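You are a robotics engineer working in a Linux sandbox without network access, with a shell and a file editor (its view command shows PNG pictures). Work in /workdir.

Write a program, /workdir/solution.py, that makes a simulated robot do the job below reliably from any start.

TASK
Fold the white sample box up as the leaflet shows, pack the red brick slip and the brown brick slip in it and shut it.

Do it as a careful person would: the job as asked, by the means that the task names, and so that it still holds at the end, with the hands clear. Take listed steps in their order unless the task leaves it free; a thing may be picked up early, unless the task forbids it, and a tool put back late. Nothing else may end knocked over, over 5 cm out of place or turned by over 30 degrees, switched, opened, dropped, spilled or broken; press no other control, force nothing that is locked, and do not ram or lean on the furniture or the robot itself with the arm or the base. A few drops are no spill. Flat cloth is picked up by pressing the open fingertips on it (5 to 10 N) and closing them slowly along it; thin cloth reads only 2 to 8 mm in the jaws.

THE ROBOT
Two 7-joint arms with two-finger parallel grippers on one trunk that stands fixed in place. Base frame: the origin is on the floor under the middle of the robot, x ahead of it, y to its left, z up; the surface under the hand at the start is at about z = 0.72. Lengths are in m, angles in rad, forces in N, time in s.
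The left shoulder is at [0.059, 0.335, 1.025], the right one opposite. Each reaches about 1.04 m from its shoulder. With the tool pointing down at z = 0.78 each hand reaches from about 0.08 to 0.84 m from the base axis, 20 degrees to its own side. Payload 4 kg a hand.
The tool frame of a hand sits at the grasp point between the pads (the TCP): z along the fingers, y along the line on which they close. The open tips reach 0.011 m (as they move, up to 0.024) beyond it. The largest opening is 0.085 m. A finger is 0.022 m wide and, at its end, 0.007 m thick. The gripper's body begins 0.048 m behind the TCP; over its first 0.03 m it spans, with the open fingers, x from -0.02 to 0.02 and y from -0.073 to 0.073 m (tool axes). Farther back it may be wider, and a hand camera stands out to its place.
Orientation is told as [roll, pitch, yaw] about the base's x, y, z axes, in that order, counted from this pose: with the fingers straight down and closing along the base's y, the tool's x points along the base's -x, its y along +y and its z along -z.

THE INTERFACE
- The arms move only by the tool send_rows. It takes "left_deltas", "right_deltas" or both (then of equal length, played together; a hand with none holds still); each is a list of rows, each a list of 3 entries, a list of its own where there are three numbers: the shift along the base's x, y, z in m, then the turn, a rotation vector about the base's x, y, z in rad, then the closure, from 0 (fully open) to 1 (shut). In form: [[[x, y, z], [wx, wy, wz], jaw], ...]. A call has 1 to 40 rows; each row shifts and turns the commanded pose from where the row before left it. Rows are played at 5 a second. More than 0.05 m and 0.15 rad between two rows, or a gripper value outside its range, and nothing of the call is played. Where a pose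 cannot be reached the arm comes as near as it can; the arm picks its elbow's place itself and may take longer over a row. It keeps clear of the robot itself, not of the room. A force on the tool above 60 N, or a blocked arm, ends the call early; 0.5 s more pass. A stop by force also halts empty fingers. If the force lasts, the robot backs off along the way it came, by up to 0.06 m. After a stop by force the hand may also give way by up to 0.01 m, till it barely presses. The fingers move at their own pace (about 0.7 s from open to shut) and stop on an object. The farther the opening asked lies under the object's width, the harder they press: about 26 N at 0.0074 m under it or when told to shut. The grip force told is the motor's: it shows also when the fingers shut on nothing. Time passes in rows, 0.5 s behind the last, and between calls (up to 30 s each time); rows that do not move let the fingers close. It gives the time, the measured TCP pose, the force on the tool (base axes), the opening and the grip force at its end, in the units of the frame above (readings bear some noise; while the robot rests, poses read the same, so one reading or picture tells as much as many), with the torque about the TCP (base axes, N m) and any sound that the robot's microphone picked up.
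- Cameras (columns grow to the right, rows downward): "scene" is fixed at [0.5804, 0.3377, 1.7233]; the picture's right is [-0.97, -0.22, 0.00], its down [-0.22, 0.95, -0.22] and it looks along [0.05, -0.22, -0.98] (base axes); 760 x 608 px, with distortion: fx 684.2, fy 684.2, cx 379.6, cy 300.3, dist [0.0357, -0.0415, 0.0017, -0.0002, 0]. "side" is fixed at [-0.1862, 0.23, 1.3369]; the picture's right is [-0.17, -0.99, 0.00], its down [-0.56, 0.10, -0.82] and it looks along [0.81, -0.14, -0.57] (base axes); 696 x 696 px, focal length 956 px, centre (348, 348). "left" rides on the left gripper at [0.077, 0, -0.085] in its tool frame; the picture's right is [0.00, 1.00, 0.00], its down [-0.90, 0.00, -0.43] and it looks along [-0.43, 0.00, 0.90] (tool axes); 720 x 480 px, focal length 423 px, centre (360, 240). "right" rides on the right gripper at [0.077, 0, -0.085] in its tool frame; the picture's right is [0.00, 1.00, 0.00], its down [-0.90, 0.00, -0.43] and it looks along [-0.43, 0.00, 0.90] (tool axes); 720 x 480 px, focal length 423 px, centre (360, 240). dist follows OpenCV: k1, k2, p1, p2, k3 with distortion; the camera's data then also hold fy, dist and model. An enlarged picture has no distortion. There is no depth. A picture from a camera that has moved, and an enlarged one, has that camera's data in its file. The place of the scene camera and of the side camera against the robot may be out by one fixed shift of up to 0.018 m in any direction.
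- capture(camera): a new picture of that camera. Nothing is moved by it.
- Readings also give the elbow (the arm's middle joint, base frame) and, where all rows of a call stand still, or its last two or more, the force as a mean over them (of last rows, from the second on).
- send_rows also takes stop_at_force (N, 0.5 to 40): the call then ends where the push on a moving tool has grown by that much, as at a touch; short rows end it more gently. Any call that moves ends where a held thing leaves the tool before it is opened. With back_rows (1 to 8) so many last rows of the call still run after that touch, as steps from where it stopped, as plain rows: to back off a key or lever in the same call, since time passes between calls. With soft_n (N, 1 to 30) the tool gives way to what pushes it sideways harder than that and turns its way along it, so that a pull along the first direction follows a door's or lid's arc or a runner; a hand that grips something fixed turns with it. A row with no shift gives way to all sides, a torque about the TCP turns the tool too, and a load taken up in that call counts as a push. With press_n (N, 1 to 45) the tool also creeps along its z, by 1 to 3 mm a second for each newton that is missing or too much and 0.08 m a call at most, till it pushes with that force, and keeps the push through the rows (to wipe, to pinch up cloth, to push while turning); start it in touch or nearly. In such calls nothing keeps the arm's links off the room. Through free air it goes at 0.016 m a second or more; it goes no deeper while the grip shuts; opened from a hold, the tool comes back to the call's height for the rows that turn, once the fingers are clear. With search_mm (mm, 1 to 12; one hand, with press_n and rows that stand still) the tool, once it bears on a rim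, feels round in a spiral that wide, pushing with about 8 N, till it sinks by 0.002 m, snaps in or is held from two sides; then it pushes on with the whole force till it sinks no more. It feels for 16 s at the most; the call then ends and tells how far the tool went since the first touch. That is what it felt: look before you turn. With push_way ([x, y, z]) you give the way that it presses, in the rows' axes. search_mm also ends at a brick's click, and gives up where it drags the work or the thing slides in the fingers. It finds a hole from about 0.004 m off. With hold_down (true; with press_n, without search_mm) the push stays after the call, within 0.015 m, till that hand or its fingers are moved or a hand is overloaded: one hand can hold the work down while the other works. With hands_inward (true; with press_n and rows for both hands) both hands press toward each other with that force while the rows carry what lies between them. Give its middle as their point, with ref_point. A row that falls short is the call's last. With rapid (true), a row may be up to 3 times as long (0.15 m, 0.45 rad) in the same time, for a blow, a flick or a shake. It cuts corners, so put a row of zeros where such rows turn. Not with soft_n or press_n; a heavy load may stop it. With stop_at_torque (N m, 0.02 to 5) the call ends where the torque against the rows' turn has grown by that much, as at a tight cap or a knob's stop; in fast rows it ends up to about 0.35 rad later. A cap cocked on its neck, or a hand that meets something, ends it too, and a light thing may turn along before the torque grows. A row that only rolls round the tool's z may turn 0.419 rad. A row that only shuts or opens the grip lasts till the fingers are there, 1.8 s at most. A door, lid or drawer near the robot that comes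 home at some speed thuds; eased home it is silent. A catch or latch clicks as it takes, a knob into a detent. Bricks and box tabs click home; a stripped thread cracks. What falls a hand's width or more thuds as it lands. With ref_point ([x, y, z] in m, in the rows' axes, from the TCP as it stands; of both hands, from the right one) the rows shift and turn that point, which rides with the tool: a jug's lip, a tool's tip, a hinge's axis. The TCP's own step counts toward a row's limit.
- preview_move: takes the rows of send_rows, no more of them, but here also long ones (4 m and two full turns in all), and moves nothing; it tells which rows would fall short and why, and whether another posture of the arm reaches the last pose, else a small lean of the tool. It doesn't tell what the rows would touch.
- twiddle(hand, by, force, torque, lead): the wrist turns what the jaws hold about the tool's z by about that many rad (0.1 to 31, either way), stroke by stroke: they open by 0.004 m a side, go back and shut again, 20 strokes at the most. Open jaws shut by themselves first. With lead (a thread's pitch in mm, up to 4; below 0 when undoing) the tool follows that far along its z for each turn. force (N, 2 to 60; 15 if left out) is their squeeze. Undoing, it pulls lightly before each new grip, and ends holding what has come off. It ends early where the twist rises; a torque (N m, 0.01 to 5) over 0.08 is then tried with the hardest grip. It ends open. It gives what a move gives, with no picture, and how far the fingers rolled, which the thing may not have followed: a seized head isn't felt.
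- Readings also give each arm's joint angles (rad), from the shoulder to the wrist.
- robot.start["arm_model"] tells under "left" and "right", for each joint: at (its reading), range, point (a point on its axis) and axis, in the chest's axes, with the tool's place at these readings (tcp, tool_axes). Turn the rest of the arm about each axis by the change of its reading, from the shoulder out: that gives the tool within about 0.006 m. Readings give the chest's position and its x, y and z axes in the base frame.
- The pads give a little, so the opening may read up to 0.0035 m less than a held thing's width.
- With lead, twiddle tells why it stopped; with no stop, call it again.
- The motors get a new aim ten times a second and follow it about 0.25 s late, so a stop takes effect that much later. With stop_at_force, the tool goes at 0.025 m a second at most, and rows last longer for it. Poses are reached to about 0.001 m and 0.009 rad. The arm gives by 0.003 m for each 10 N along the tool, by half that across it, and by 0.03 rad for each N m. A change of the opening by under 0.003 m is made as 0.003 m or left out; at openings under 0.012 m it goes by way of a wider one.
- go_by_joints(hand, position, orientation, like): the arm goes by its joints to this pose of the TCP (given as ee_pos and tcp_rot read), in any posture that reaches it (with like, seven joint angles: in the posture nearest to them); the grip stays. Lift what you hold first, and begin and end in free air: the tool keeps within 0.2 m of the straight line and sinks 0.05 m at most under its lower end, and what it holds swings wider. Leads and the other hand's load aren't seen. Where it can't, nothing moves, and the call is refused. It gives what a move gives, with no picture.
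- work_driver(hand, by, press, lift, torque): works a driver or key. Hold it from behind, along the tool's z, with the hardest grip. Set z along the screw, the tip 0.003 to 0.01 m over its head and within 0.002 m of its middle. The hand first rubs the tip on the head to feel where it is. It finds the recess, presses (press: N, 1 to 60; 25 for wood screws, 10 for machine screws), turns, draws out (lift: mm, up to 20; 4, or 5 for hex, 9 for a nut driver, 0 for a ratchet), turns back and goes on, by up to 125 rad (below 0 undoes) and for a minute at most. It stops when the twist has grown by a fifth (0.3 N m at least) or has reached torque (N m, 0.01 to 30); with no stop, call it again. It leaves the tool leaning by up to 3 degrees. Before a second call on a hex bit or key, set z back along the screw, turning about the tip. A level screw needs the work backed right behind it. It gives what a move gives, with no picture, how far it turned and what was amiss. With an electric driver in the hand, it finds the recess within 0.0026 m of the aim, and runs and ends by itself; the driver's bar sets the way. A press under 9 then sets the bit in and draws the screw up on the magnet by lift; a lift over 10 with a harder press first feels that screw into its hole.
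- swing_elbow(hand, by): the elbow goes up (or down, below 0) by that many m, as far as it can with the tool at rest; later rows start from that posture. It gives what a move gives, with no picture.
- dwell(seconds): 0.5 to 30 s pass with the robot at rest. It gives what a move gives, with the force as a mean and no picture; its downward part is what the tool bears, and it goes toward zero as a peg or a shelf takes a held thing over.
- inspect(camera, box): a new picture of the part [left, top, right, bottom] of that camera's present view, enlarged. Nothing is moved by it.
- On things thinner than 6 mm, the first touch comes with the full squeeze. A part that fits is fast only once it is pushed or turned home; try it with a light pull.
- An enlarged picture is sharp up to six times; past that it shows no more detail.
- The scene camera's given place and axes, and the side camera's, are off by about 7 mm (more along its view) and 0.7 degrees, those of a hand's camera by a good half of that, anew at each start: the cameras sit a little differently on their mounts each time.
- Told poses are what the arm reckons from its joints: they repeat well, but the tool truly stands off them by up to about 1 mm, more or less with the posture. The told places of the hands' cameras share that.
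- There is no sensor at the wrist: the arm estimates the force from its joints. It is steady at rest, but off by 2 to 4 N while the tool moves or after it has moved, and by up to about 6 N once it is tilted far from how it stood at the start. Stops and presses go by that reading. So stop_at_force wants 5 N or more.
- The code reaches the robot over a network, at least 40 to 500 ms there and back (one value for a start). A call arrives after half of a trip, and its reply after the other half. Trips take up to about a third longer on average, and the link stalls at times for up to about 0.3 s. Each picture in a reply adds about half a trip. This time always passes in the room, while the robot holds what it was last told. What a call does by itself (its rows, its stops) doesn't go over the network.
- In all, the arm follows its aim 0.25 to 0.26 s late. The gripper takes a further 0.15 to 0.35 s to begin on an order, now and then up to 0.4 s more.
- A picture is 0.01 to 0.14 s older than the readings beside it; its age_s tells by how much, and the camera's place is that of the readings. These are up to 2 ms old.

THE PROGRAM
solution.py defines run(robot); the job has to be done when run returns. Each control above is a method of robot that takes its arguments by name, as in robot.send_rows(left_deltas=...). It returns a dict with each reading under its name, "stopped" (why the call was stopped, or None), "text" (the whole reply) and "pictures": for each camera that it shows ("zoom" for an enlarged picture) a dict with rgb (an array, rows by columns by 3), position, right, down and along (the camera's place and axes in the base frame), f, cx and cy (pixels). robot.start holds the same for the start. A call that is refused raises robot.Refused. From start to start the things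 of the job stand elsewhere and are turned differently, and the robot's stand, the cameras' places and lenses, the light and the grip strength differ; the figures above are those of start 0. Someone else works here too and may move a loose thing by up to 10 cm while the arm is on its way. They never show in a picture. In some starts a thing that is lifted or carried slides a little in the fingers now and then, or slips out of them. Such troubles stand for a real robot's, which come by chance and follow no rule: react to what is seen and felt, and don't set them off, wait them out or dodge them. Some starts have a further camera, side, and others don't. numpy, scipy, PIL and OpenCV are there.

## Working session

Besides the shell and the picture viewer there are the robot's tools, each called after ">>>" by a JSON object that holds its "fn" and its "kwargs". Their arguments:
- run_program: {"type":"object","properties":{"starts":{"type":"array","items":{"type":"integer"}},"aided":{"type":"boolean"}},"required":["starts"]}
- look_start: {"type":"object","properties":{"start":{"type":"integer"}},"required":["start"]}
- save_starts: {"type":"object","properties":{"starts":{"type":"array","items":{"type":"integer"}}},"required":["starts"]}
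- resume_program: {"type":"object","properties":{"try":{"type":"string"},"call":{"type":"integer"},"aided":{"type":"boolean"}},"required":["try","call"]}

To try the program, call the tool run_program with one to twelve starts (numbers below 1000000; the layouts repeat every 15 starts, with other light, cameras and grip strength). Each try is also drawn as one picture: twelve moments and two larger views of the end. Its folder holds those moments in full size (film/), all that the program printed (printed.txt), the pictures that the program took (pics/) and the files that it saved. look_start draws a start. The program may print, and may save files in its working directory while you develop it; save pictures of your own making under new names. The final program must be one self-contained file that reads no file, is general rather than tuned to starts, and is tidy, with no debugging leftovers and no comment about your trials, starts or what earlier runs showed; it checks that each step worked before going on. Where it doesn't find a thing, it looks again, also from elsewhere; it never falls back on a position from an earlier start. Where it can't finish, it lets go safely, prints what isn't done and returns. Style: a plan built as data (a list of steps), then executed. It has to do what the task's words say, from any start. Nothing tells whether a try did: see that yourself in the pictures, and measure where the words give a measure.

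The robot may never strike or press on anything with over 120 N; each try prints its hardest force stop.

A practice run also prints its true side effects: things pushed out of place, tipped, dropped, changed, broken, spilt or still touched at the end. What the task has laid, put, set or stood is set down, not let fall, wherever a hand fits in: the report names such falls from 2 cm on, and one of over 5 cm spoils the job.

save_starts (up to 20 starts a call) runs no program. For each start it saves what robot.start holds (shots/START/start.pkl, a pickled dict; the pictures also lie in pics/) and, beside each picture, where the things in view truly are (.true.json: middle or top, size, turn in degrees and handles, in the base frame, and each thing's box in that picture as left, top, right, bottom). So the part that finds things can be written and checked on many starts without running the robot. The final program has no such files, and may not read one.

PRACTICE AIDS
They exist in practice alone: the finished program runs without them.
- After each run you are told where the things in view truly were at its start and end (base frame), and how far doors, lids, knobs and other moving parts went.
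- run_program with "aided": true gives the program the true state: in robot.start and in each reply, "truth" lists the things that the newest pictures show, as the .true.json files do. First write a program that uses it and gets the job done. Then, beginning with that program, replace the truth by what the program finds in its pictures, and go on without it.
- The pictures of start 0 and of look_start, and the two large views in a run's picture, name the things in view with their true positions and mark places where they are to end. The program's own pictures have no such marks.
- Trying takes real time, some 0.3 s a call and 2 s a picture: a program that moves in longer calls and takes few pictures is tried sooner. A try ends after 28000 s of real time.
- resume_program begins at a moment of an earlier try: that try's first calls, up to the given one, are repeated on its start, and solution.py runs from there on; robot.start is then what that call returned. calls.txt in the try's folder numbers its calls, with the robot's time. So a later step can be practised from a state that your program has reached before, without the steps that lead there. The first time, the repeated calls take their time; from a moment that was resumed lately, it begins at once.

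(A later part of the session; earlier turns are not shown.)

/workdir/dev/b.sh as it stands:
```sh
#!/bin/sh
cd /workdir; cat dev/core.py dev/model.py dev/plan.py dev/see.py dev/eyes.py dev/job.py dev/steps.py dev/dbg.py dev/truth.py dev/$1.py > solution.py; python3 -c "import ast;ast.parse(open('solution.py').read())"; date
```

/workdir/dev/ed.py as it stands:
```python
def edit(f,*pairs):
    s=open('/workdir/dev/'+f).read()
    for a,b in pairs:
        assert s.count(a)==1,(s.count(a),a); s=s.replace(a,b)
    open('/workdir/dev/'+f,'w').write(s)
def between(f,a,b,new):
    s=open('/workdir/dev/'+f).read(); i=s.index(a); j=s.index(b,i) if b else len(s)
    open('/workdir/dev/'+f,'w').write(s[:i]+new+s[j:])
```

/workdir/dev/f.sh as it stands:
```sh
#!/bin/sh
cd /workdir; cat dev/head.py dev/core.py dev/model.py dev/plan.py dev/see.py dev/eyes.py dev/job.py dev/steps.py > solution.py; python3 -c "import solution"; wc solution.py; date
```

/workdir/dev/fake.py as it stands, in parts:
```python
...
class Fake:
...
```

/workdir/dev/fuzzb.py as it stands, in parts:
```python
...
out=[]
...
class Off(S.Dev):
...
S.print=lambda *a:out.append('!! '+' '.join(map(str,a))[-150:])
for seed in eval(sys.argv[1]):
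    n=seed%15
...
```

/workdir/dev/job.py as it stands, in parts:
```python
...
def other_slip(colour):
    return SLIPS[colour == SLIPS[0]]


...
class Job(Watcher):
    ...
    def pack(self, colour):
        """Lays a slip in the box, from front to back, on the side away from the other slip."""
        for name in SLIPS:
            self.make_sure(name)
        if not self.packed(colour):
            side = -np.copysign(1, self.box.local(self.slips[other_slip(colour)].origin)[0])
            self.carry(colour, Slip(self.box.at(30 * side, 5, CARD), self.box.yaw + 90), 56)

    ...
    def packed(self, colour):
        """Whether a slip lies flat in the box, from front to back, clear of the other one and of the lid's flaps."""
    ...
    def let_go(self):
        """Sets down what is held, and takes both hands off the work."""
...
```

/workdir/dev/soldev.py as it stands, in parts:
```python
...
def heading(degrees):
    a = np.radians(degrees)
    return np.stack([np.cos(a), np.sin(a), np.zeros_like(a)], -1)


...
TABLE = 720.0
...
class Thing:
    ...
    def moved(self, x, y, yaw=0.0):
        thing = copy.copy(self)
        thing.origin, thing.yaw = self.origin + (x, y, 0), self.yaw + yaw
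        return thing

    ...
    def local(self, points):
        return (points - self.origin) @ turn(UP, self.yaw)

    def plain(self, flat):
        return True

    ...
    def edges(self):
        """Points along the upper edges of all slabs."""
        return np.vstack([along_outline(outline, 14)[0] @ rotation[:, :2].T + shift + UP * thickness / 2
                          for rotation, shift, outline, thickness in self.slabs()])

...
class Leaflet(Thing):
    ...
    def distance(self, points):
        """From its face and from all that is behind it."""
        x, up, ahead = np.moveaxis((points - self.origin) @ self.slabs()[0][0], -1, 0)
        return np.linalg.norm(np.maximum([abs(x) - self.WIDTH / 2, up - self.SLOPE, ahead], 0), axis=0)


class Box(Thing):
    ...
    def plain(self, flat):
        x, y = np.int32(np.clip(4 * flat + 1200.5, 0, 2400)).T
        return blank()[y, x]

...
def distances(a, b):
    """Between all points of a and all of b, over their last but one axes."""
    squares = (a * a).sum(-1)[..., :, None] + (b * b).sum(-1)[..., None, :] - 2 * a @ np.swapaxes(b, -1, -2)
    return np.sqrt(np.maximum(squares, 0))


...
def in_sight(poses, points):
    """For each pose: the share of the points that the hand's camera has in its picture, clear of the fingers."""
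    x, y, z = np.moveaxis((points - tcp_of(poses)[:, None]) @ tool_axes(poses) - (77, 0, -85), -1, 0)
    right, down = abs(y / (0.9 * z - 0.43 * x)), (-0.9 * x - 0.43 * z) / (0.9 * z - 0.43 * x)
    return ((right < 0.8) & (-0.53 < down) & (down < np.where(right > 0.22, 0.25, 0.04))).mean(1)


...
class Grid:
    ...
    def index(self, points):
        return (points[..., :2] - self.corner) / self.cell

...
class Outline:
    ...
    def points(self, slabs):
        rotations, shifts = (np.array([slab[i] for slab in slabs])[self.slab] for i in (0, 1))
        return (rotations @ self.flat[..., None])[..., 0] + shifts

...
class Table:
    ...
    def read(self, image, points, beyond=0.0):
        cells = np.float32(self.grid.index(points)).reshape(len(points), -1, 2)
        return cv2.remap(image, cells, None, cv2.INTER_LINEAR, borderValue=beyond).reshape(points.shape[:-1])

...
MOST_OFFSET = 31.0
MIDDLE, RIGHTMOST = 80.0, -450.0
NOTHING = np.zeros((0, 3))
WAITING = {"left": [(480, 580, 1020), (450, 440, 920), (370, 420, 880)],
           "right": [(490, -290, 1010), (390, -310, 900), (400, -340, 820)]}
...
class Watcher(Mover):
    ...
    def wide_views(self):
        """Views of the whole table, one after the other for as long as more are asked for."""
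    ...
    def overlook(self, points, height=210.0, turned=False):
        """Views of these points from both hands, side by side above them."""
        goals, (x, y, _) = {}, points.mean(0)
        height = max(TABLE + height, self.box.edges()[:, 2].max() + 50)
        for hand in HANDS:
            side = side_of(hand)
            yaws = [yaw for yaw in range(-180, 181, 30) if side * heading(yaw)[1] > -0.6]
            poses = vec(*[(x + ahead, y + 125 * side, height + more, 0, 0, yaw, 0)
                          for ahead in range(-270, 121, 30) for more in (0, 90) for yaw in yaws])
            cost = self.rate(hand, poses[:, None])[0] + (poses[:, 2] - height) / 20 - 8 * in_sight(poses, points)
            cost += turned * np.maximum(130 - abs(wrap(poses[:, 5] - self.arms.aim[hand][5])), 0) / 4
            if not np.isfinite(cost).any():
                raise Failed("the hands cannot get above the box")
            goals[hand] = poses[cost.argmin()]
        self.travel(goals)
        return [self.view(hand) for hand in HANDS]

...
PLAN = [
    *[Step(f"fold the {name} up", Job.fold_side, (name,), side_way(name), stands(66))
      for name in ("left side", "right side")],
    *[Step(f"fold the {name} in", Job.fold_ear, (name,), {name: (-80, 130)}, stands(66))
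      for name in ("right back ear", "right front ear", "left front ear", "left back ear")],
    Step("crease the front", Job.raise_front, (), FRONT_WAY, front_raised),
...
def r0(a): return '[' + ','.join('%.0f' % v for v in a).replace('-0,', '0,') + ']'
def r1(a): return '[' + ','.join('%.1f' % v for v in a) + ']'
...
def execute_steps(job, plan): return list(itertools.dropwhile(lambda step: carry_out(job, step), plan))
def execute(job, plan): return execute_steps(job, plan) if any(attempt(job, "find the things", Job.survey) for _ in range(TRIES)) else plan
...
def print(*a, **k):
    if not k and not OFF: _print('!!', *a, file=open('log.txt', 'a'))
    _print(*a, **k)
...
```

```bash
cd /workdir; cat dev/see.py
```

```text
# ---------------------------------------------------------------- seeing

class Camera:
    """How far a camera is out on its mount (degrees and mm, in its axes), and how it shows card and table."""

    def __init__(self, doubt):
        self.error, self.doubt, self.hues = np.zeros(6), np.repeat(doubt, 3), None


class View:
    def __init__(self, camera, picture, balls=()):
        self.camera = camera
        self.mount = np.array([picture[key] for key in ("right", "down", "along")]), 1000 * vec(*picture["position"])
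        self.focal = vec(picture["f"], picture.get("fy", picture["f"]))
        self.centre = vec(picture["cx"], picture["cy"]) - 0.5
        self.dist = np.zeros(5) if picture.get("dist") is None else picture["dist"]
        light = np.log(cv2.GaussianBlur(np.float32(picture["rgb"][..., :3]), (0, 0), 0.8) + 4)
        self.hue, self.light = light[..., 0] - light[..., 2], light.mean(-1)
        self.hue[self.covered(np.reshape(balls, (-1, 4))) | (self.light < np.percentile(self.light, 90) - 2)] = np.nan

    def covered(self, balls):
        """The pixels behind these balls."""
        height, width = self.hue.shape
        pixels = np.stack(np.meshgrid(np.arange(1.5, width, 4), np.arange(1.5, height, 4)), -1)
        rays = unit(np.dstack([(pixels - self.centre) / self.focal, np.ones(pixels.shape[:2])])) @ self.axes
        lines = balls[:, :3] - self.eye
        spans = (lines ** 2).sum(1) - balls[:, 3] ** 2
        mask = (rays @ lines[spans > 0].T > np.sqrt(spans[spans > 0])).any(-1)
        return cv2.resize(np.uint8(mask), (width, height), interpolation=cv2.INTER_NEAREST) > 0

    @property
    def axes(self):
        return turn(self.camera.error[:3], 1) @ self.mount[0]

    @property
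    def eye(self):
        return self.mount[1] + self.camera.error[3:] @ self.mount[0]

    @property
    def tan(self):
        """For each pixel: 0 on card, 1 on the table, more on the slips, not a number where the robot is."""
        card, table = self.camera.hues
        return (self.hue - np.float32(card)) / np.float32(table - card)

    def project(self, points):
        seen = (points - self.eye) @ self.axes.T
        x, y = np.moveaxis(np.clip(seen[..., :2] / np.maximum(seen[..., 2:], 1), -50, 50), -1, 0)
        k1, k2, p1, p2, k3 = self.dist
        r = np.minimum(x * x + y * y, 1)
        gain = 1 + r * (k1 + r * (k2 + r * k3))
        bent = [x * gain + 2 * p1 * x * y + p2 * (r + 2 * x * x), y * gain + 2 * p2 * x * y + p1 * (r + 2 * y * y)]
        return self.centre + self.focal * np.stack(bent, -1)

    def shadow(self, points):
        """Where points seem to lie on the table; those nearly as high as the camera are taken to be lower."""
        height = self.eye[2] - TABLE
        return self.eye + (points - self.eye) * height / np.maximum(self.eye[2] - points[..., 2:], height / 2.5)


def sample(image, pixels):
    return cv2.remap(image, np.float32(pixels), None, cv2.INTER_LINEAR, borderValue=np.nan)


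class Grid:
    """Square cells on the table around a point."""

    def __init__(self, centre, reach, cell):
        self.cell, self.half = cell, int(reach / cell)
        self.corner = centre[:2] - self.half * cell
        x, y = np.meshgrid(*(self.corner[:, None] + cell * np.arange(2 * self.half + 1)))
        self.points = np.stack([x, y, np.full_like(x, TABLE)], -1)

    def index(self, points):
        return (points[..., :2] - self.corner) / self.cell

    def filled(self, solids):
        mask = np.zeros(self.points.shape[:2], np.uint8)
        for corners in solids:
            cv2.fillConvexPoly(mask, cv2.convexHull(np.int32(16 * self.index(corners))), 1, shift=4)
        return mask


def search(view, feature, thing, reach, yaws, cell, band=4):
    """Slides and turns a thing's silhouette to where a feature drops most from inside to outside of it."""
    size = max(np.linalg.norm(view.shadow(corners) - thing.origin, axis=1).max() for corners in thing.solids())
    stencil = Grid(thing.origin, 1.15 * size + 3 * band * cell, cell)
    field = Grid(thing.origin, reach + 1.15 * size, cell)
    plan = feature(field.points)
    known, plan = np.float32(np.isfinite(plan)), np.float32(np.nan_to_num(plan))
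    inner = slice(field.half - int(reach / cell), field.half + int(reach / cell) + 1)
    best = (-np.inf, thing)
    for yaw in yaws:
        mask = np.float32(stencil.filled([view.shadow(corners) for corners in thing.moved(0, 0, yaw).solids()]))
        rim, score = mask - cv2.GaussianBlur(mask, (0, 0), band), 0
        for side in (1, -1):
            kernel = np.maximum(side * rim, 0) / np.maximum(side * rim, 0).sum()
            total, weight = (cv2.filter2D(image, -1, kernel, borderType=cv2.BORDER_CONSTANT)[inner, inner]
                             for image in (plan, known))
            score = score + side * (total + 0.5 * (1 - weight))
        place = field.points[inner, inner].reshape(-1, 3)[score.argmax()]
        best = max(best, (score.max(), thing.moved(*(place - thing.origin)[:2], yaw)), key=lambda found: found[0])
    return best


def shows(eye, points, thing, slabs):
    """Whether each sight line first meets a plain face of a thing, and neither a cut edge nor nothing."""
    nearest, met = np.full(len(points), np.inf), np.full((len(points), 2), 1e3)
    for rotation, shift, outline, thickness in slabs:
        start, way = (eye - shift) @ rotation, (points - eye) @ rotation
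        normals, limits = bounds(tuple(outline), thickness)
        speed = normals @ way.T + 1e-9
        steps = (limits - normals @ start)[:, None] / speed
        enter, leave = np.where(speed < 0, steps, 0).max(0), np.where(speed > 0, steps, nearest).min(0)
        hit = enter < np.minimum(leave, nearest)
        nearest[hit], met[hit] = enter[hit], start[:2] + way[hit, :2] * enter[hit, None]
    return np.isfinite(nearest) & thing.plain(met)


class Outline:
    """The points of some slabs of a thing where a view should show its plain faces end."""

    def __init__(self, view, thing, which=None):
        self.view, slabs = view, thing.slabs()
        rims = [(i, *rim(tuple(slabs[i][2]), slabs[i][3])) for i in which or range(len(slabs))]
        self.slab = np.concatenate([[i] * len(flat) for i, flat, _ in rims])
        self.flat = np.vstack([flat for _, flat, _ in rims])
        along = np.vstack([tangents @ slabs[i][0].T for i, _, tangents in rims])
        points = self.points(slabs)
        across = unit(np.cross(along, view.eye - points))
        probes = points + vec(-2.2, -1.3, -0.2, 0.2, 1.3, 2.2)[:, None, None] * across
        plain = shows(view.eye, probes.reshape(-1, 3), thing, slabs).reshape(6, -1)
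        way = 1 * (plain[:3].all(0) & ~plain[3:5].any(0)) - (plain[3:].all(0) & ~plain[1:3].any(0))
        self.pixels, self.away = view.project(points), across * way[:, None]
        self.tangent = view.project(points + along) - self.pixels
        self.normal = unit(self.tangent[:, ::-1] * (1, -1))
        self.normal *= np.sign((self.normal * (view.project(points + self.away) - self.pixels)).sum(1, keepdims=True))
        self.size = np.linalg.norm(points - view.eye, axis=1) / view.focal[0]
        self.keep((way != 0) & np.isfinite(sample(view.hue, self.pixels[None])[0]))

    def keep(self, which):
        for name in ("slab", "flat", "pixels", "away", "tangent", "normal", "size"):
            setattr(self, name, getattr(self, name)[which])

    def points(self, slabs):
        rotations, shifts = (np.array([slab[i] for slab in slabs])[self.slab] for i in (0, 1))
        return (rotations @ self.flat[..., None])[..., 0] + shifts

    def find(self, feature, reach):
        """For each point: how sharply a feature drops near it (below 0: bare table), and how many pixels outward."""
        if not len(self.flat):
            return np.zeros((2, 0))
        span = max(int(reach / np.median(self.size)), 2)
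        steps = np.arange(-span - 3, span + 4)
        lines = self.pixels[:, None] + self.normal[:, None] * steps[:, None]
        profile = np.mean([sample(feature, lines + side * self.tangent[:, None])
                           for side in np.linspace(-2.5, 2.5, 5)], 0)
        drop = np.nan_to_num(profile[:, :-4] + profile[:, 1:-3] - profile[:, 3:-1] - profile[:, 4:]) / 2
        drop = np.maximum(drop, 0) * (1 - 0.4 * abs(steps[2:-2]) / span)
        peak = 1 + drop[:, 1:-1].argmax(1)
        before, top, after = (drop[np.arange(len(drop)), peak + i] for i in (-1, 0, 1))
        offset = steps[peak + 2] + np.clip((after - before) / np.maximum(2 * (2 * top - before - after), 1e-6), -1, 1)
        return np.where(profile.max(1) < -0.6, -0.5, top), offset

    def misses(self, slabs):
        return ((self.view.project(self.points(slabs)) - self.pixels) * self.normal).sum(1) * self.size


def fit(views, feature, thing, reaches, cameras=(), loose=(), which=None):
    """Moves a thing, bends its loose panels and corrects the cameras till its outline lies on the edges in the views.

    Gives the thing, and how many points of its outline in view lie on an edge and how many don't.
    """
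    features, loose = [feature(view) for view in views], list(loose)
    values = np.concatenate([np.zeros(3 + len(loose))] + [camera.error for camera in cameras])
    doubts = np.concatenate([[50] * 3, [4] * len(loose)] + [2 * camera.doubt for camera in cameras])

    def varied(values):
        for camera, error in zip(cameras, values[3 + len(loose):].reshape(-1, 6)):
            camera.error = error.copy()
        moved = thing.moved(*values[:3])
        return moved.folded({name: thing.angles[name] + by for name, by in zip(loose, values[3:])}) if loose else moved

    def misses(values):
        slabs = varied(values).slabs()
        return np.concatenate([outline.misses(slabs) for outline in outlines])

    for reach in reaches:
        outlines = [Outline(view, varied(values), which) for view in views]
        count = sum(len(outline.flat) for outline in outlines)
        for outline, image in zip(outlines, features):
            drop, offset = outline.find(image, reach)
            outline.pixels += outline.normal * offset[:, None]
            outline.keep(drop > 0.27)
        values = least_squares(lambda v: np.r_[misses(v), v / doubts], values,
                               loss="cauchy", f_scale=max(reach / 5, 0.6), max_nfev=12).x
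    good = (abs(misses(values)) < 2).sum()
    return varied(values), good, count - good


def fold_to_fit(views, box, way):
    """Finds how far the panels of a way have come along it, and how far each is off it; in doubt nothing changes."""
    features = [faces(view) for view in views]

    def likeness(shape):
        drops = [Outline(view, shape).find(image, 3)[0] for view, image in zip(views, features)]
        return (np.minimum(np.concatenate(drops), 0.7) - 0.2).sum()

    keys = np.array(list(way.values()), float).T
    steps = [a + (b - a) * share for a, b in zip(keys, keys[1:])
             for share in np.linspace(0, 1, int(abs(b - a).sum() / 4) + 1)]
    best = max((box.folded(dict(zip(way, angles))) for angles in steps), key=likeness)
    for name in list(way) * 2 * (len(way) > 1):
        bends = [np.clip(best.angles[name] + by, min(way[name]), max(way[name]))
                 for by in sorted(range(-30, 31, 3), key=abs)]
        best = max((best.folded({name: bend}) for bend in bends), key=likeness)
    return best if likeness(best) > likeness(box) + 5 * (len(box.family(way)) - 1) else box


def faces(view):
    return -np.clip(view.tan, 0, 1.25)


def cardness(view):
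    return np.clip(1 - view.tan, 0, 1)


def on_table(view, image):
    return lambda points: sample(image, view.project(points))


def guess_hues(view):
    """Of the two most common hues before the robot, card has the cooler and the table the warmer."""
    hues = on_table(view, view.hue)(Grid(vec(550, 50), 350, 5).points)
    hues = hues[np.isfinite(hues)]
    pair = np.percentile(hues, (10, 85))
    for _ in range(8):
        pair = [np.median(hues[hues < np.mean(pair)]), np.median(hues[hues >= np.mean(pair)])]
    view.camera.hues = pair


def learn_hues(view, box):
    """Takes the hue of card from within the box's outline, and that of the table from around it."""
    outline = Outline(view, box)
    card, table = (sample(view.hue, view.project(outline.points(box.slabs()) + step * outline.away)[None])
                   for step in (-14, 14))
    card = np.nanmedian(card)
    view.camera.hues = card, np.median(table[table > (card + np.nanpercentile(table, 70)) / 2])


def find_box(view, box, reach, yaws):
    """Card differs from the table in hue, and from the floor beyond the table in brightness."""
    wood = view.light[view.tan > 0.6]
    bright = np.clip((view.light - (np.median(wood) if len(wood) else 0)) / 0.35, 0, 1)
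    feature = on_table(view, cardness(view) * np.float32(0.4 + 0.6 * bright))
    _, box = search(view, feature, box, reach, yaws, 5)
    return search(view, feature, box, 12, range(-4, 5), 2.5)


def slipness(view, colour):
    tan = view.tan
    return np.clip((tan - 1.7) / 0.5, 0, 1) if colour == "red" else np.clip((tan - 0.95) / 0.36, 0, 1.5) * (tan < 2)


def find_slip(view, colour, slip, reach):
    feature = on_table(view, slipness(view, colour))
    _, slip = search(view, feature, slip, reach, range(-180 if any(slip.angles.values()) else 0, 180, 10), 4, 2)
    return search(view, feature, slip, 9, range(-8, 9, 2), 1.5)


def find_tilted_slip(views, colour, near):
    """Tries a slip flat, leaning and on its edge, and gives the one that suits all views best."""
    fits = []
    for (pitch, roll), view in itertools.product(((0, 0), (28, 0), (50, 0), (0, 25), (0, 60), (0, 90)), views):
        score, slip = find_slip(view, colour, Slip(near, 0, {"pitch": pitch, "roll": roll}), 70)
        if score > 0.3:
            loose = slip.angles if pitch or roll else ()
            slip, good, bad = fit(views, lambda view: slipness(view, colour), slip, (10, 6, 4), loose=loose)
            fits.append((good / (good + bad + 10) + 0.08 * (pitch == roll == 0), slip))
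    if not fits:
        raise Failed(f"the {colour} slip is not where it seemed to be")
    return max(fits, key=lambda found: found[0])[1]


def lid_lies_level(views, box):
    """Whether two views, laid onto the place of the shut lid, show the same print there, and not the slips."""
    flat = np.stack(np.meshgrid(np.arange(-66, 67, 1.5), np.arange(128, 238, 1.5)), -1)
    points = box.folded({"back wall": 90, "lid": 90}).on("lid", flat, -CARD / 2)
    tans = np.array([sample(view.tan, view.project(points)) for view in views])
    seen = np.isfinite(tans).all(0)
    if seen.mean() < 0.4 or (tans > 0.8).mean((1, 2)).max() > 0.35:
        return False
    plans = [sample(view.light, view.project(points)) for view in views]
    plans = [np.where(seen, plan, np.median(plan[seen])) for plan in plans]
    first, second = ((plan - cv2.GaussianBlur(plan, (0, 0), 8)) * seen for plan in plans)
    return cv2.matchTemplate(first, second[6:-6, 6:-6], cv2.TM_CCOEFF_NORMED).max() > 0.66


class Table:
    """What a view from above tells of the table around the flat box."""

    def __init__(self, view, box):
        self.grid = grid = Grid(vec(600, 50), 600, 3)
        tan = on_table(view, view.tan)(grid.points)
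        wood = cv2.morphologyEx(np.uint8(tan > 0.62), cv2.MORPH_OPEN, np.ones((3, 3)))
        card = cv2.dilate(grid.filled(box.solids()), np.ones((5, 5)))
        _, parts = cv2.connectedComponents(wood | card)
        wood &= parts == np.median(parts[card > 0])
        top = cv2.fillConvexPoly(0 * wood, cv2.convexHull(cv2.findNonZero(wood)), 1)
        self.inside = cv2.distanceTransform(top, cv2.DIST_L2, 5) * grid.cell
        self.other = top & ~wood & ~card & np.isfinite(tan)
        self.clear = cv2.distanceTransform(1 - (self.other & (self.inside > 9)), cv2.DIST_L2, 5) * grid.cell
        self.plan = np.where((self.inside > 6) & (card == 0), np.clip(1 - tan, 0, 1), np.nan).astype(np.float32)
        self.leaflet = self.find_leaflet(view, box)

    def read(self, image, points, beyond=0.0):
        cells = np.float32(self.grid.index(points)).reshape(len(points), -1, 2)
        return cv2.remap(image, cells, None, cv2.INTER_LINEAR, borderValue=beyond).reshape(points.shape[:-1])

    def find_leaflet(self, view, box):
        _, parts, sizes, _ = cv2.connectedComponentsWithStats(cv2.erode(self.other, np.ones((9, 9))))
        if len(sizes) < 2 or sizes[1:, 4].max() * self.grid.cell ** 2 < 8000:
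            return None
        paper = self.grid.points[parts == 1 + sizes[1:, 4].argmax()]
        nearest = paper[np.argsort(np.linalg.norm(paper - box.origin, axis=1))[:len(paper) // 3]].mean(0)
        away = nearest - box.origin
        leaflet = Leaflet(nearest, np.degrees(np.arctan2(away[1], away[0])) - 90)
        paleness = functools.partial(self.read, self.plan, beyond=np.nan)
        for reach, yaws, cell in ((200, range(-64, 65, 8), 10), (60, range(-12, 13, 3), 6), (24, range(-3, 4), 4)):
            _, leaflet = search(view, paleness, leaflet, reach, yaws, cell, 3)
        return leaflet


def stages(box, way):
    return [box.folded(dict(zip(way, angles))) for angles in zip(*way.values())] or [box]


def measure(views, box, way):
    """Fits the panels of a way, and the sides and ears for as long as the front does not lock them."""
    box = fold_to_fit(views, box, way) if way else box
    free = [name for name in PANELS if name.endswith(("side", "ear")) and box.angles["front wall"] < 80]
    loose = [name for name in PANELS if name in [*way, *free] and abs(box.angles[name]) > 3]
    return fit(views, faces, box, (5, 3, 3), loose=loose)


def locate(views, box, way):
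    """Places the box by the panels not worked on, and measures it; searches around where that goes badly."""
    rest = [i for i in range(len(PANELS)) if i not in box.family(way)]
    places = [fit(views, faces, box, (12, 6, 3), which=rest)[0]]
    fits = [measure(views, places[0], way)]
    for shape, view in itertools.product(stages(box, way), views):
        if any(good > max(2 * bad, 40) for _, good, bad in fits):
            break
        place = fit(views, faces, find_box(view, shape, 120, range(-30, 31, 6))[1], (12, 6, 3), which=rest)[0]
        if all(np.linalg.norm(place.origin - known.origin) > 3 for known in places):
            places.append(place)
            fits.append(measure(views, place, way))
    return max(fits, key=lambda found: found[1] - found[2] / 3 + 15 * (found is fits[0]))
```

View /workdir/runs/098_start6016/film.png

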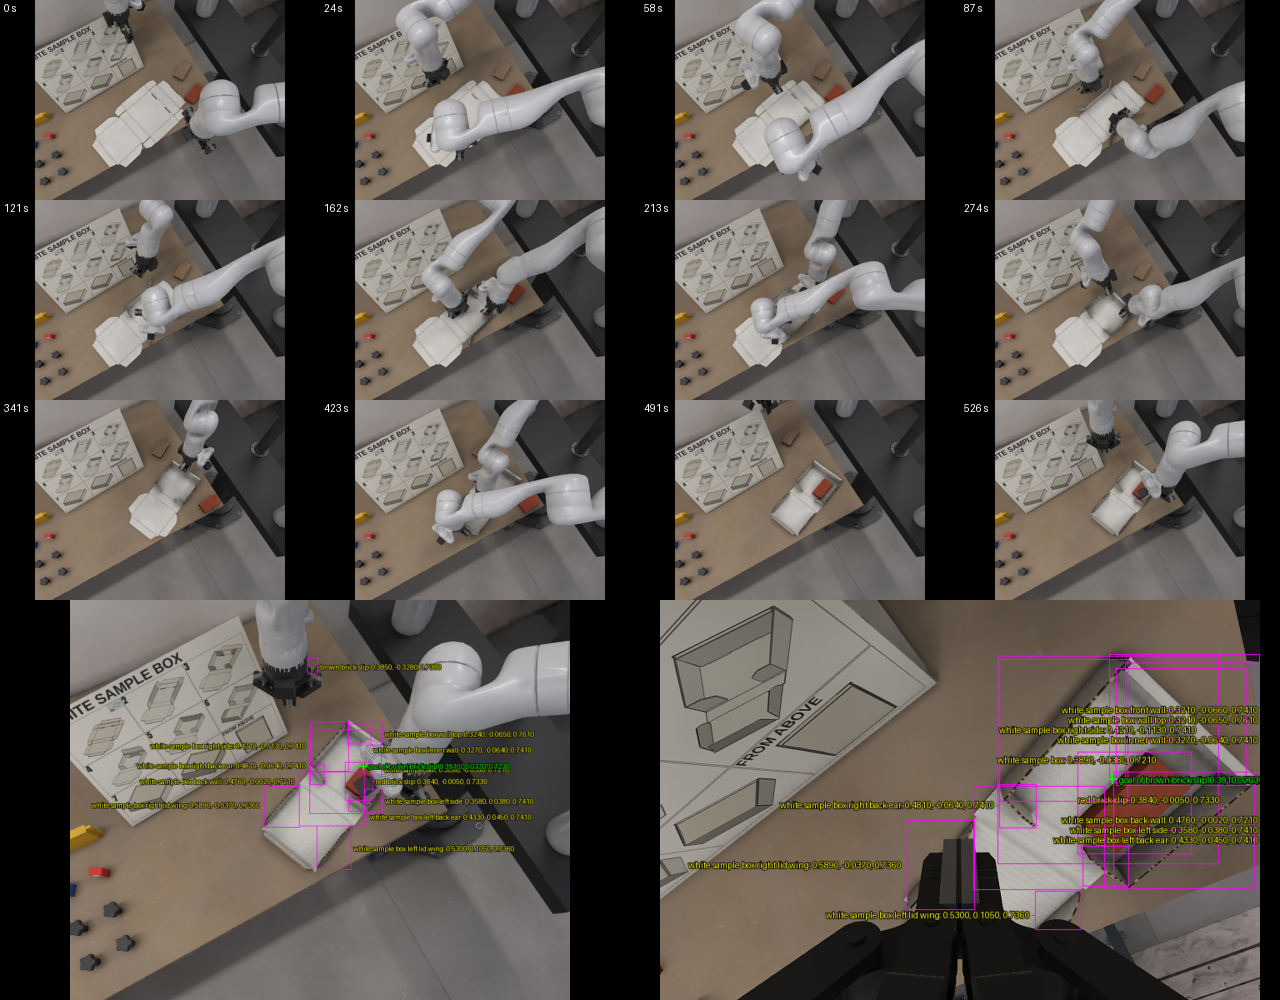

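```bash
cd /workdir; ls runs/098_start6016/pics | grep png | tail -32 | tr '\n' ' '; cat dev/core.py
```

```text
199_left.png 200_right.png 210_left.png 211_right.png 213_left.png 214_right.png 224_left.png 225_right.png 227_right.png 232_right.png 233_scene.png 238_left.png 239_right.png 241_right.png 246_left.png 247_right.png 249_right.png 255_scene.png 258_left.png 259_right.png 261_scene.png 264_left.png 265_right.png 267_scene.png 270_left.png 271_right.png 273_scene.png 276_left.png 277_right.png 279_scene.png 282_left.png 283_right.png import collections
import copy
import functools
import itertools
import re

import numpy as np
import cv2
from scipy.optimize import least_squares
from scipy.spatial.transform import Rotation

HANDS = ("left", "right")
UP = np.array([0.0, 0.0, 1.0])


class Failed(Exception):
    """A step did not work out."""


def other(hand):
    return HANDS[hand == "left"]


def side_of(hand):
    return 1 if hand == "left" else -1


def vec(*values):
    return np.array(values, float)


def unit(v):
    return v / np.maximum(np.linalg.norm(v, axis=-1, keepdims=True), 1e-9)


def heading(degrees):
    a = np.radians(degrees)
    return np.stack([np.cos(a), np.sin(a), np.zeros_like(a)], -1)


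def turn(axis, degrees):
    return cv2.Rodrigues(np.asarray(axis, float) * np.radians(degrees))[0]


def wrap(degrees):
    return (degrees + 180.0) % 360.0 - 180.0


# ---------------------------------------------------------------- the hand
# A pose is [x, y, z, lean x, lean y, yaw, gap]: the point between the ends of the fingers, the way
# in which the hand leans from there, the side on which its camera stands, and the jaws' opening.

OPEN = 85.0
FINGER_WIDTH, FINGER_THICKNESS = 22.0, 7.0
JOINT_STIFFNESS = vec(875, 875, 875, 875, 330, 330, 330)


def finger_length(gap):
    """How far the fingers end beyond the TCP; they swing on links as they open."""
    return np.sqrt(57.15 ** 2 - (np.asarray(gap) / 2 - 4.9) ** 2) * 0.964 - 31.3


def tool_axes(pose):
    pose = np.asarray(pose, float)
    flat = pose.reshape(-1, 7)
    x = heading(flat[:, 5])
    upright = np.stack([x, np.cross(-UP, x), np.broadcast_to(-UP, x.shape)], -1)
    lean = np.radians(np.stack([-flat[:, 4], flat[:, 3], 0 * flat[:, 3]], -1))
    return (Rotation.from_rotvec(lean).as_matrix() @ upright).reshape(pose.shape[:-1] + (3, 3))


def pose_of(point, axes, near, gap):
    """The pose with these tool axes whose yaw is the nearest to a given one."""
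    lean = unit(-axes[:2, 2]) * np.degrees(np.arccos(np.clip(-axes[2, 2], -1, 1)))
    x = Rotation.from_rotvec(np.radians([lean[1], -lean[0], 0])).apply(axes[:, 0])
    return np.r_[point, lean, near + wrap(np.degrees(np.arctan2(x[1], x[0])) - near), gap]


def swung(pose, centre, rotation):
    return pose_of(centre + rotation @ (pose[:3] - centre), rotation @ tool_axes(pose), pose[5], pose[6])


def tcp_of(pose):
    return pose[..., :3] - tool_axes(pose)[..., 2] * finger_length(pose[..., 6:7])


def tip_corners(pose):
    """Corners of the end of the shut fingers, from the pose's point."""
    corners = vec(*[(i * FINGER_WIDTH / 2, j * FINGER_THICKNESS, 0) for i in (-1, 1) for j in (-1, 1)])
    return corners @ tool_axes(pose).T


def flattest_edge(pose, across):
    """The ends, in order along a way, of that lower edge of the shut fingers which runs that way most nearly level."""
    corners = tip_corners(pose)
    low = corners[:, 2].argmin()
    edge = max(corners[[low ^ 1, low ^ 2]] - corners[low], key=lambda edge: abs(edge @ across) / (edge[2] + 0.5))
    return sorted([corners[low], corners[low] + edge], key=lambda end: end @ across)


def placed(pose, point):
    return np.r_[point, pose[3:]]


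def shifted(pose, by):
    return placed(pose, pose[:3] + by)


def gapped(pose, gap):
    return np.r_[pose[:6], gap]


def jaws_only(pose, gap):
    """The hand stays where it is; a row that does no more than this waits for the fingers."""
    return gapped(shifted(pose, tool_axes(pose)[:, 2] * (finger_length(gap) - finger_length(pose[6]))), gap)


class Arms:
    """Moves the hands along lists of poses and keeps what they last read."""

    def __init__(self, robot):
        self.robot = robot
        self.reply = robot.start
        self.aim, self.clicks = {}, 0
        self.settle(*HANDS)

    def pose(self, hand):
        axes = Rotation.from_euler("xyz", self.reply[hand + "_tcp_rot"]).as_matrix() @ np.diag([-1.0, 1.0, -1.0])
        tcp = 1000 * vec(*self.reply[hand + "_ee_pos"])
        gap = self.aim[hand][6] if hand in self.aim else min(self.width(hand), OPEN)
        roll = np.degrees(self.reply[hand + "_joint angles"][6])
        near = self.aim[hand][5] if hand in self.aim else (-roll if hand == "left" else roll)
        return pose_of(tcp + axes[:, 2] * finger_length(gap), axes, near, gap)

    def force(self, hand):
        return vec(*self.reply[hand + "_contact_force"])

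    def width(self, hand):
        return 1000 * self.reply[hand + "_width"]

    def give(self, hand):
        """How far the finger ends yield to a force on them, in mm per N."""
        model = self.robot.start["arm_model"][hand]
        points, axes = np.array(model["point"] + [model["tcp"]]), unit(np.array(model["axis"]))
        for i, change in enumerate(vec(*self.reply[hand + "_joint angles"]) - model["at"]):
            rotation = turn(axes[i], np.degrees(change))
            points[i + 1:] = (points[i + 1:] - points[i]) @ rotation.T + points[i]
            axes[i + 1:] = axes[i + 1:] @ rotation.T
        along = tool_axes(self.aim[hand])[:, 2]
        levers = np.cross(axes, points[7] + along * finger_length(0) / 1000 - points[:7])
        return 1000 * levers.T @ (levers / JOINT_STIFFNESS[:, None]) + 0.25 * np.outer(along, along)

    def settle(self, *hands):
        """Counts further moves from where the hands stand."""
        for hand in hands:
            self.aim[hand] = self.pose(hand)

    @staticmethod
    def samples(start, ways, step):
        """The poses at the rows' ends; both hands come to their next goals together."""
        poses = {hand: [start[hand]] for hand in ways}
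        for goals in zip(*ways.values()):
            legs = [(poses[hand][-1], goal) for hand, goal in zip(ways, goals)]
            length = max(np.linalg.norm(tcp_of(b) - tcp_of(a)) for a, b in legs)
            angle = max(np.linalg.norm((b - a)[3:5]) + abs(b[5] - a[5]) for a, b in legs)
            count = int(np.ceil(max(length / step, angle / 8.3, 1e-3)))
            for hand, (a, b) in zip(ways, legs):
                poses[hand] += [a + (b - a) * (i + 1) / count for i in range(count)]
        return {hand: np.array(p) for hand, p in poses.items()}

    @staticmethod
    def rows(poses):
        axes = tool_axes(poses)
        shifts = np.diff(tcp_of(poses), axis=0) / 1000
        turns = Rotation.from_matrix(axes[1:] @ axes[:-1].transpose(0, 2, 1)).as_rotvec()
        jaws = np.clip(1 - poses[1:, 6] / OPEN, 0, 1)
        return [[s.tolist(), t.tolist(), float(j)] for s, t, j in zip(shifts, turns, jaws)]

    def move(self, ways, step=40.0, insist=3, **options):
        """Plays the ways of one hand or both, to their ends or to a touch that was asked for.

        insist: how often to go on where card has only slipped along between the jaws.
        """
        poses = self.samples(self.aim, ways, step)
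        count = max(len(p) for p in poses.values())
        for first in range(0, count - 1, 40):
            part = {hand: p[first:first + 41] for hand, p in poses.items()}
            self.reply = self.robot.send_rows(**{h + "_deltas": self.rows(p) for h, p in part.items()}, **options)
            self.aim.update({hand: p[-1] for hand, p in part.items()})
            self.clicks += self.reply["text"].count("click")
            stop = self.reply["stopped"] or ""
            if stop or "as far as the arm can" in self.reply["text"]:
                aim, row = dict(self.aim), re.search(r"row (\d+)", stop)
                self.settle(*(HANDS if stop else ways))
                if "stop_at_force" in options:
                    return
                if not insist or "left the tool" not in stop:
                    raise Failed(stop or "a hand could not get there")
                done = min(first + int(row.group(1)) if row else first + 40, count - 1)
                rest = {h: list(poses[h][done:]) if h in poses else [aim[h]] * (count - done) for h in HANDS}
                return self.move(rest, step * 1.01, insist - 1, **options)

    def straighten(self, hand):
        """Takes the arm of an upright hand by its joints to the posture with the elbow on top."""
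        line = self.aim[hand][:3] - SHOULDERS[hand]
        side, ahead = side_of(hand), np.degrees(np.arctan2(line[1], line[0]))
        like = np.radians([-side * ahead, 30, 0, 70, 0, 80, side * (ahead - self.aim[hand][5])])
        self.reply = self.robot.go_by_joints(hand=hand, position=list(self.reply[hand + "_ee_pos"]),
                                             orientation=list(self.reply[hand + "_tcp_rot"]), like=like.tolist())
        self.settle(hand)

    def raise_elbows(self, hands):
        """Swings elbows that have drifted to the side back on top, where the plans take them to be."""
        for hand in hands:
            top = posture(hand, self.pose(hand))[0][-1]
            if np.linalg.norm(1000 * vec(*self.reply[hand + "_elbow"]) - top) > 65:
                self.reply = self.robot.swing_elbow(hand=hand, by=0.15)

    def lower(self, hand, pose):
        """Lowers a hand to a pose, or till it bears on something; gives by how much it stays above the pose."""
        for _ in range(2):
            self.move({hand: [pose]}, step=5, stop_at_force=11)
            if self.pose(hand)[2] < pose[2] + 6:
                break
        return self.pose(hand)[2] - pose[2]

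    def balls(self, camera):
        """Centres and radii of balls that cover what a camera may see of the hands and arms as they stand."""
        balls = []
        for hand in HANDS:
            pose = self.pose(hand)
            centres = posture(hand, pose)[0][:len(BALLS)]
            if hand == camera:
                fingers = np.c_[centres, BALLS[:, 3] + 3][:2 * len(FINGER_BALLS)]
                balls += [fingers, (fingers[2:] + fingers[:-2]) / 2,
                          fingers[:2] + np.r_[tool_axes(pose) @ (6, 0, 8), -5]]
                continue
            elbow = 1000 * vec(*self.reply[hand + "_elbow"])
            arm = np.vstack([np.linspace(centres[WRIST_BALL], elbow, 7), np.linspace(elbow, SHOULDERS[hand], 9)])
            balls += [np.c_[centres, BALLS[:, 3] + 4], np.c_[arm, [62] * len(arm)]]
        return np.vstack(balls)
```

```bash
cd /workdir/dev; cp eyes.py eyes_098.bak; cp job.py job_098.bak; python3 - <<'E'
from ed import *
edit('eyes.py',
 ("MIDDLE, RIGHTMOST = 80.0, -450.0\n","MIDDLE, RIGHTMOST = 80.0, -450.0\nSIDE_BY_SIDE = (-190.0, 330.0)\n"),
 ("""        goals, (x, y, _) = {}, points.mean(0)
        height = max(TABLE + height""","""        goals, x, y = {}, points[:, 0].mean(), np.clip(points[:, 1].mean(), *SIDE_BY_SIDE)
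        height = max(TABLE + height"""),
 ('"the hands cannot get above the box"','"the hands find no place to look from"'))
E
cd ..; dev/b.sh e2; cp solution.py dev/soldev.py; cp dev/final_098.py solution.py
python3 - <<'E'
s=open('/workdir/dev/fuzzb.py').read()
i=s.index("for seed in eval(sys.argv[1]):")
s=s[:i]+'''
import copy
for seed in eval(sys.argv[1]):
    n=seed%15
    f=Fake(n); out.clear(); J=OBJ[0]=Off(f); left=S.execute(J,[])
    k=[st[0] for st in S.PLAN].index('pack the red slip')
    for st in S.PLAN[:k]:
        if S.execute_steps(J,[st]): J.box.angles.update({k:85 for k in st[3]})
    R=np.random.default_rng(seed); saved=dict(J.slips); res=[]
    for c in ('red','brown'):
        if J.packed(c): continue
        for a in range(0,360,45):
            J.slips=dict(saved); sl=saved[c].moved(*(R.uniform(70,100)*S.heading(a+R.uniform(0,45)))[:2],R.uniform(-20,20)); e=sl.edges(); tb=J.table
            o=np.vstack([J.box.edges(),saved[S.other_slip(c)].edges()])
            if not(tb.read(tb.inside,e).min()>0 and tb.leaflet.distance(e).min()>8 and S.distances(e[:,:2],o[:,:2]).min()>8 and not J.box.plain(J.box.local(sl.origin)[:2])): continue
            J.slips[c]=sl; out.clear(); J.tried=[]
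            try:
                next(J.wide_views()); J.overlook(e,150); sight=[S.in_sight(J.arms.aim[h][None],e)[0] for h in S.HANDS]
                J.pack(c); msg=''
            except S.Failed as t: msg=str(t); sight=[-1,-1]; J.let_go()
            notes=[l for l in out if l.startswith(('!!','  travel'))]
            if msg or min(sight)<0.9 or notes: print(seed,c,S.r0([*sl.origin[:2],sl.yaw]),S.r1(sight),msg,*notes,flush=True)
            res.append(not msg)
    print(seed,'ok',sum(res),'of',len(res),flush=True)
'''
open('/workdir/dev/fuzzc.py','w').write(s)
E
(OMP_NUM_THREADS=1 timeout 500 python3 dev/fuzzc.py "range(0,15,2)" > /tmp/fa.txt 2>&1 &) ; OMP_NUM_THREADS=1 timeout 500 python3 dev/fuzzc.py "range(1,15,2)" > /tmp/fb.txt 2>&1; sleep 20; cut -c1-220 /tmp/fa.txt /tmp/fb.txt
```

```text
0 ok 3 of 3
2 ok 2 of 2
4 ok 2 of 2
6 brown [595,-293,139] [0.5,1.0] 
6 brown [621,-302,116] [0.5,1.0] 
6 ok 3 of 3
8 red [648,-284,104] [0.7,1.0] 
8 ok 4 of 4
10 ok 7 of 7
12 red [625,-224,69] [1.0,1.0]  !! drew red [-35,21]
12 ok 5 of 5
14 brown [837,-68,40] [0.9,0.8]  !! drew brown [-161,70]
14 ok 9 of 9
1 red [349,-284,-148] [0.5,1.0] 
1 ok 3 of 3
3 ok 2 of 2
5 ok 6 of 6
7 ok 4 of 4
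9 ok 3 of 3
11 brown [577,-248,135] [0.9,1.0] 
11 ok 3 of 3
13 ok 7 of 7
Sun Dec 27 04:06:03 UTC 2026
```

```bash
cd /workdir; (OMP_NUM_THREADS=1 timeout 400 python3 dev/fuzzc.py "range(15,45)" > /tmp/fa.txt 2>&1 &) ; OMP_NUM_THREADS=1 timeout 400 python3 dev/fuzzc.py "range(45,75)" > /tmp/fb.txt 2>&1; sleep 20; cat /tmp/fa.txt /tmp/fb.txt | grep -v ' ok ' | cut -c1-200 | head -70; cat /tmp/fa.txt /tmp/fb.txt | grep ' ok ' | awk '{a+=$3;b+=$5} END {print a,b,NR}'
```

```text
15 red [697,-227,-209] [0.8,1.0] 
15 brown [623,-266,-5] [0.7,1.0] 
16 red [381,-289,-154] [0.5,1.0] 
16 red [438,-236,-176] [-1.0,-1.0] the hands find no free way   travel failed 99 {'left': '[49,8,150,0,0,30,0]', 'right': '[288,-65,150,0,0,-30,0]'} {'left': '[221,-13,94,0,0,-176,66]', 'right': '[309
18 red [651,-333,25] [0.9,1.0] 
20 brown [518,-288,59] [0.5,1.0] 
20 brown [554,-310,67] [0.5,1.0] 
25 brown [552,-269,-141] [0.8,1.0] 
26 brown [423,-300,-92] [0.5,1.0] 
26 brown [551,-381,-115] [0.9,1.0] 
29 brown [701,-185,-158] [0.9,1.0]  !! drew brown [-42,21]
33 red [631,-126,-49] [1.0,1.0]  !! drew red [-14,-21]
37 red [666,-269,117] [0.6,1.0] 
37 red [728,-239,136] [0.8,1.0]  !! drew red [-77,56]
41 brown [747,-299,-76] [0.8,1.0] 
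41 brown [708,-246,-103] [0.7,1.0] 
41 brown [739,-333,-105] [0.0,1.0] 
42 red [691,-151,-109] [1.0,1.0]  !! drew red [-28,63]
43 brown [348,-277,-45] [0.7,1.0] 
43 brown [390,-291,-26] [0.5,1.0] 
44 red [500,-262,115] [0.8,1.0] 
46 brown [352,-263,-42] [0.8,1.0] 
47 red [644,-260,-35] [0.8,1.0] 
50 brown [767,-158,-42] [0.9,1.0] 
52 red [651,-225,109] [0.9,1.0] 
52 red [731,-175,120] [1.0,1.0]  !! drew red [-70,21]
53 red [440,-298,108] [0.5,1.0] 
53 red [449,-290,120] [0.6,1.0] 
55 brown [734,-289,-25] [0.2,1.0] 
56 brown [592,-254,126] [0.8,1.0] 
59 red [548,-287,-35] [0.5,1.0] 
59 brown [728,-241,-153] [0.5,1.0] 
60 brown [428,-286,-44] [0.6,1.0] 
60 brown [465,-292,-22] [0.5,1.0] 
63 brown [663,-271,13] [0.6,1.0] 
63 brown [660,-260,-7] [0.7,1.0] 
64 brown [723,-221,-24] [0.8,1.0] 
65 brown [476,-290,-114] [0.6,1.0] 
65 brown [553,-280,-146] [0.6,1.0] 
66 brown [668,-267,-30] [0.6,1.0] 
68 red [604,-284,123] [0.7,1.0] 
70 brown [617,-276,-64] [0.7,1.0] 
71 brown [440,-251,135] [0.8,1.0] 
71 brown [494,-248,145] [0.9,1.0] 
72 brown [622,-262,15] [0.9,1.0] 
74 red [701,-214,-38] [0.9,1.0] 
269 270 60
```

```bash
cd /workdir; dev/f.sh; grep -n '.\{121,\}' solution.py; diff solution.py dev/final_098.py; cp solution.py dev/final_099.py; ls -d runs/* | wc -l; ls shots | wc -l; ls shots/*/pics/*side.png | wc -l; ls runs/098_start6000/pics | head
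```

```text
  1969  13116 102457 solution.py
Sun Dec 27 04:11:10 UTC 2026
884d883
< SIDE_BY_SIDE = (-190.0, 330.0)
1075c1074
<         goals, x, y = {}, points[:, 0].mean(), np.clip(points[:, 1].mean(), *SIDE_BY_SIDE)
---
>         goals, (x, y, _) = {}, points.mean(0)
1085c1084
<                 raise Failed("the hands find no place to look from")
---
>                 raise Failed("the hands cannot get above the box")
207
15
15
000_left.json
000_left.png
000_right.json
000_right.png
000_scene.json
000_scene.png
000_side.json
000_side.png
005_scene.json
005_scene.png
```

>>> {"fn": "run_program", "kwargs": {"starts": [6016]}}

```text
start 6016: the program ran to its end; ended at 561 s after 260 calls; force stops 0; side effects: none; picture: runs/099_start6016/film.png
truly, at the start (base frame, m): white sample box middle [0.573, 0.022, 0.721], turned -76.0 degrees; red brick slip middle [0.345, 0.044, 0.73], turned -160.0 degrees; white sample box inside top [0.574, 0.022, 0.723], turned -76.0 degrees; brown brick slip middle [0.336, -0.087, 0.73], turned -149.0 degrees; leaflet middle [0.707, -0.273, 0.853], turned -174.0 degrees; white sample box left side middle [0.548, 0.12, 0.721], turned to 0.0 degrees (shut 90.0, open 0.0); white sample box right front ear middle [0.505, -0.099, 0.721], turned to 0.0 degrees (shut 90.0, open 0.0); white sample box left front ear middle [0.456, 0.097, 0.721], turned to 0.0 degrees (shut 90.0, open 0.0); white sample box left back ear middle [0.638, 0.142, 0.721], turned to 0.0 degrees (shut 90.0, open 0.0); white sample box right side middle [0.597, -0.076, 0.721], turned to 0.0 degrees (shut 90.0, open 0.0); white sample box front wall middle [0.482, -0.001, 0.721], turned to -0.0 degrees (shut 90.0, open 0.0); white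 sample box wall top middle [0.459, -0.007, 0.721], turned to 0.0 degrees (shut 90.0, open 0.0); white sample box inner wall middle [0.438, -0.012, 0.721], turned to 0.0 degrees (shut 90.0, open 0.0); white sample box right back ear middle [0.687, -0.053, 0.721], turned to 0.0 degrees (shut 90.0, open 0.0); white sample box back wall middle [0.663, 0.045, 0.721], turned to -0.0 degrees (shut 90.0, open 0.0); white sample box left lid wing middle [0.729, 0.156, 0.721], turned to 0.0 degrees (shut 90.0, open 0.0)
truly, at the end (base frame, m): white sample box middle [0.385, -0.04, 0.721], turned -68.0 degrees; red brick slip middle [0.38, -0.007, 0.733], turned -160.0 degrees; white sample box inside top [0.386, -0.039, 0.723], turned -68.0 degrees; brown brick slip middle [0.402, -0.064, 0.733], turned -158.0 degrees; white sample box right lid wing middle [0.418, -0.109, 0.746], turned to 90.9 degrees (shut 90.0, open 0.0); white sample box wall top middle [0.319, -0.066, 0.761], turned to 89.2 degrees (shut 90.0, open 0.0); white sample box right side middle [0.416, -0.115, 0.741], turned to 89.2 degrees (shut 90.0, open 0.0); white sample box right front ear middle [0.341, -0.12, 0.741], turned to 89.5 degrees (shut 90.0, open 0.0); white sample box lid middle [0.391, -0.037, 0.761], turned to 93.2 degrees (shut 90.0, open 0.0); white sample box left back ear middle [0.428, 0.042, 0.741], turned to 89.2 degrees (shut 90.0, open 0.0); white sample box lid flap middle [0.327, -0.063, 0.746], turned to 86.0 degrees (shut 90.0, open 0.0); white sample box inner wall middle [0.323, -0.065, 0.741], turned to 89.7 degrees (shut 90.0, open 0.0); white sample box front wall middle [0.316, -0.068, 0.741], turned to 89.2 degrees (shut 90.0, open 0.0); white sample box left lid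 wing middle [0.36, 0.033, 0.746], turned to 89.9 degrees (shut 90.0, open 0.0); white sample box right back ear middle [0.473, -0.068, 0.741], turned to 89.2 degrees (shut 90.0, open 0.0); white sample box left side middle [0.354, 0.036, 0.741], turned to 89.6 degrees (shut 90.0, open 0.0)
truly, parts that move: white sample box left side turns from 90 (shut) to 0 (open) degrees: 0 at the start, 0 to 161.1 on the way, 89.6 at the end; white sample box right front ear turns from 90 (shut) to 0 (open) degrees: 0 at the start, -78.7 to 150.3 on the way, 89.5 at the end; white sample box left front ear turns from 90 (shut) to 0 (open) degrees: 0 at the start, -77.7 to 153.7 on the way, 89.5 at the end; white sample box left back ear turns from 90 (shut) to 0 (open) degrees: 0 at the start, -77.7 to 163.6 on the way, 89.2 at the end; white sample box right side turns from 90 (shut) to 0 (open) degrees: 0 at the start, 0 to 161.2 on the way, 89.2 at the end; white sample box front wall turns from 90 (shut) to 0 (open) degrees: -0 at the start, -0.1 to 90.8 on the way, 89.2 at the end; white sample box wall top turns from 90 (shut) to 0 (open) degrees: 0 at the start, 0 to 94.5 on the way, 89.2 at the end; white sample box inner wall turns from 90 (shut) to 0 (open) degrees: 0 at the start, 0 to 123.9 on the way, 89.7 at the end
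The box is packed and shut.
```

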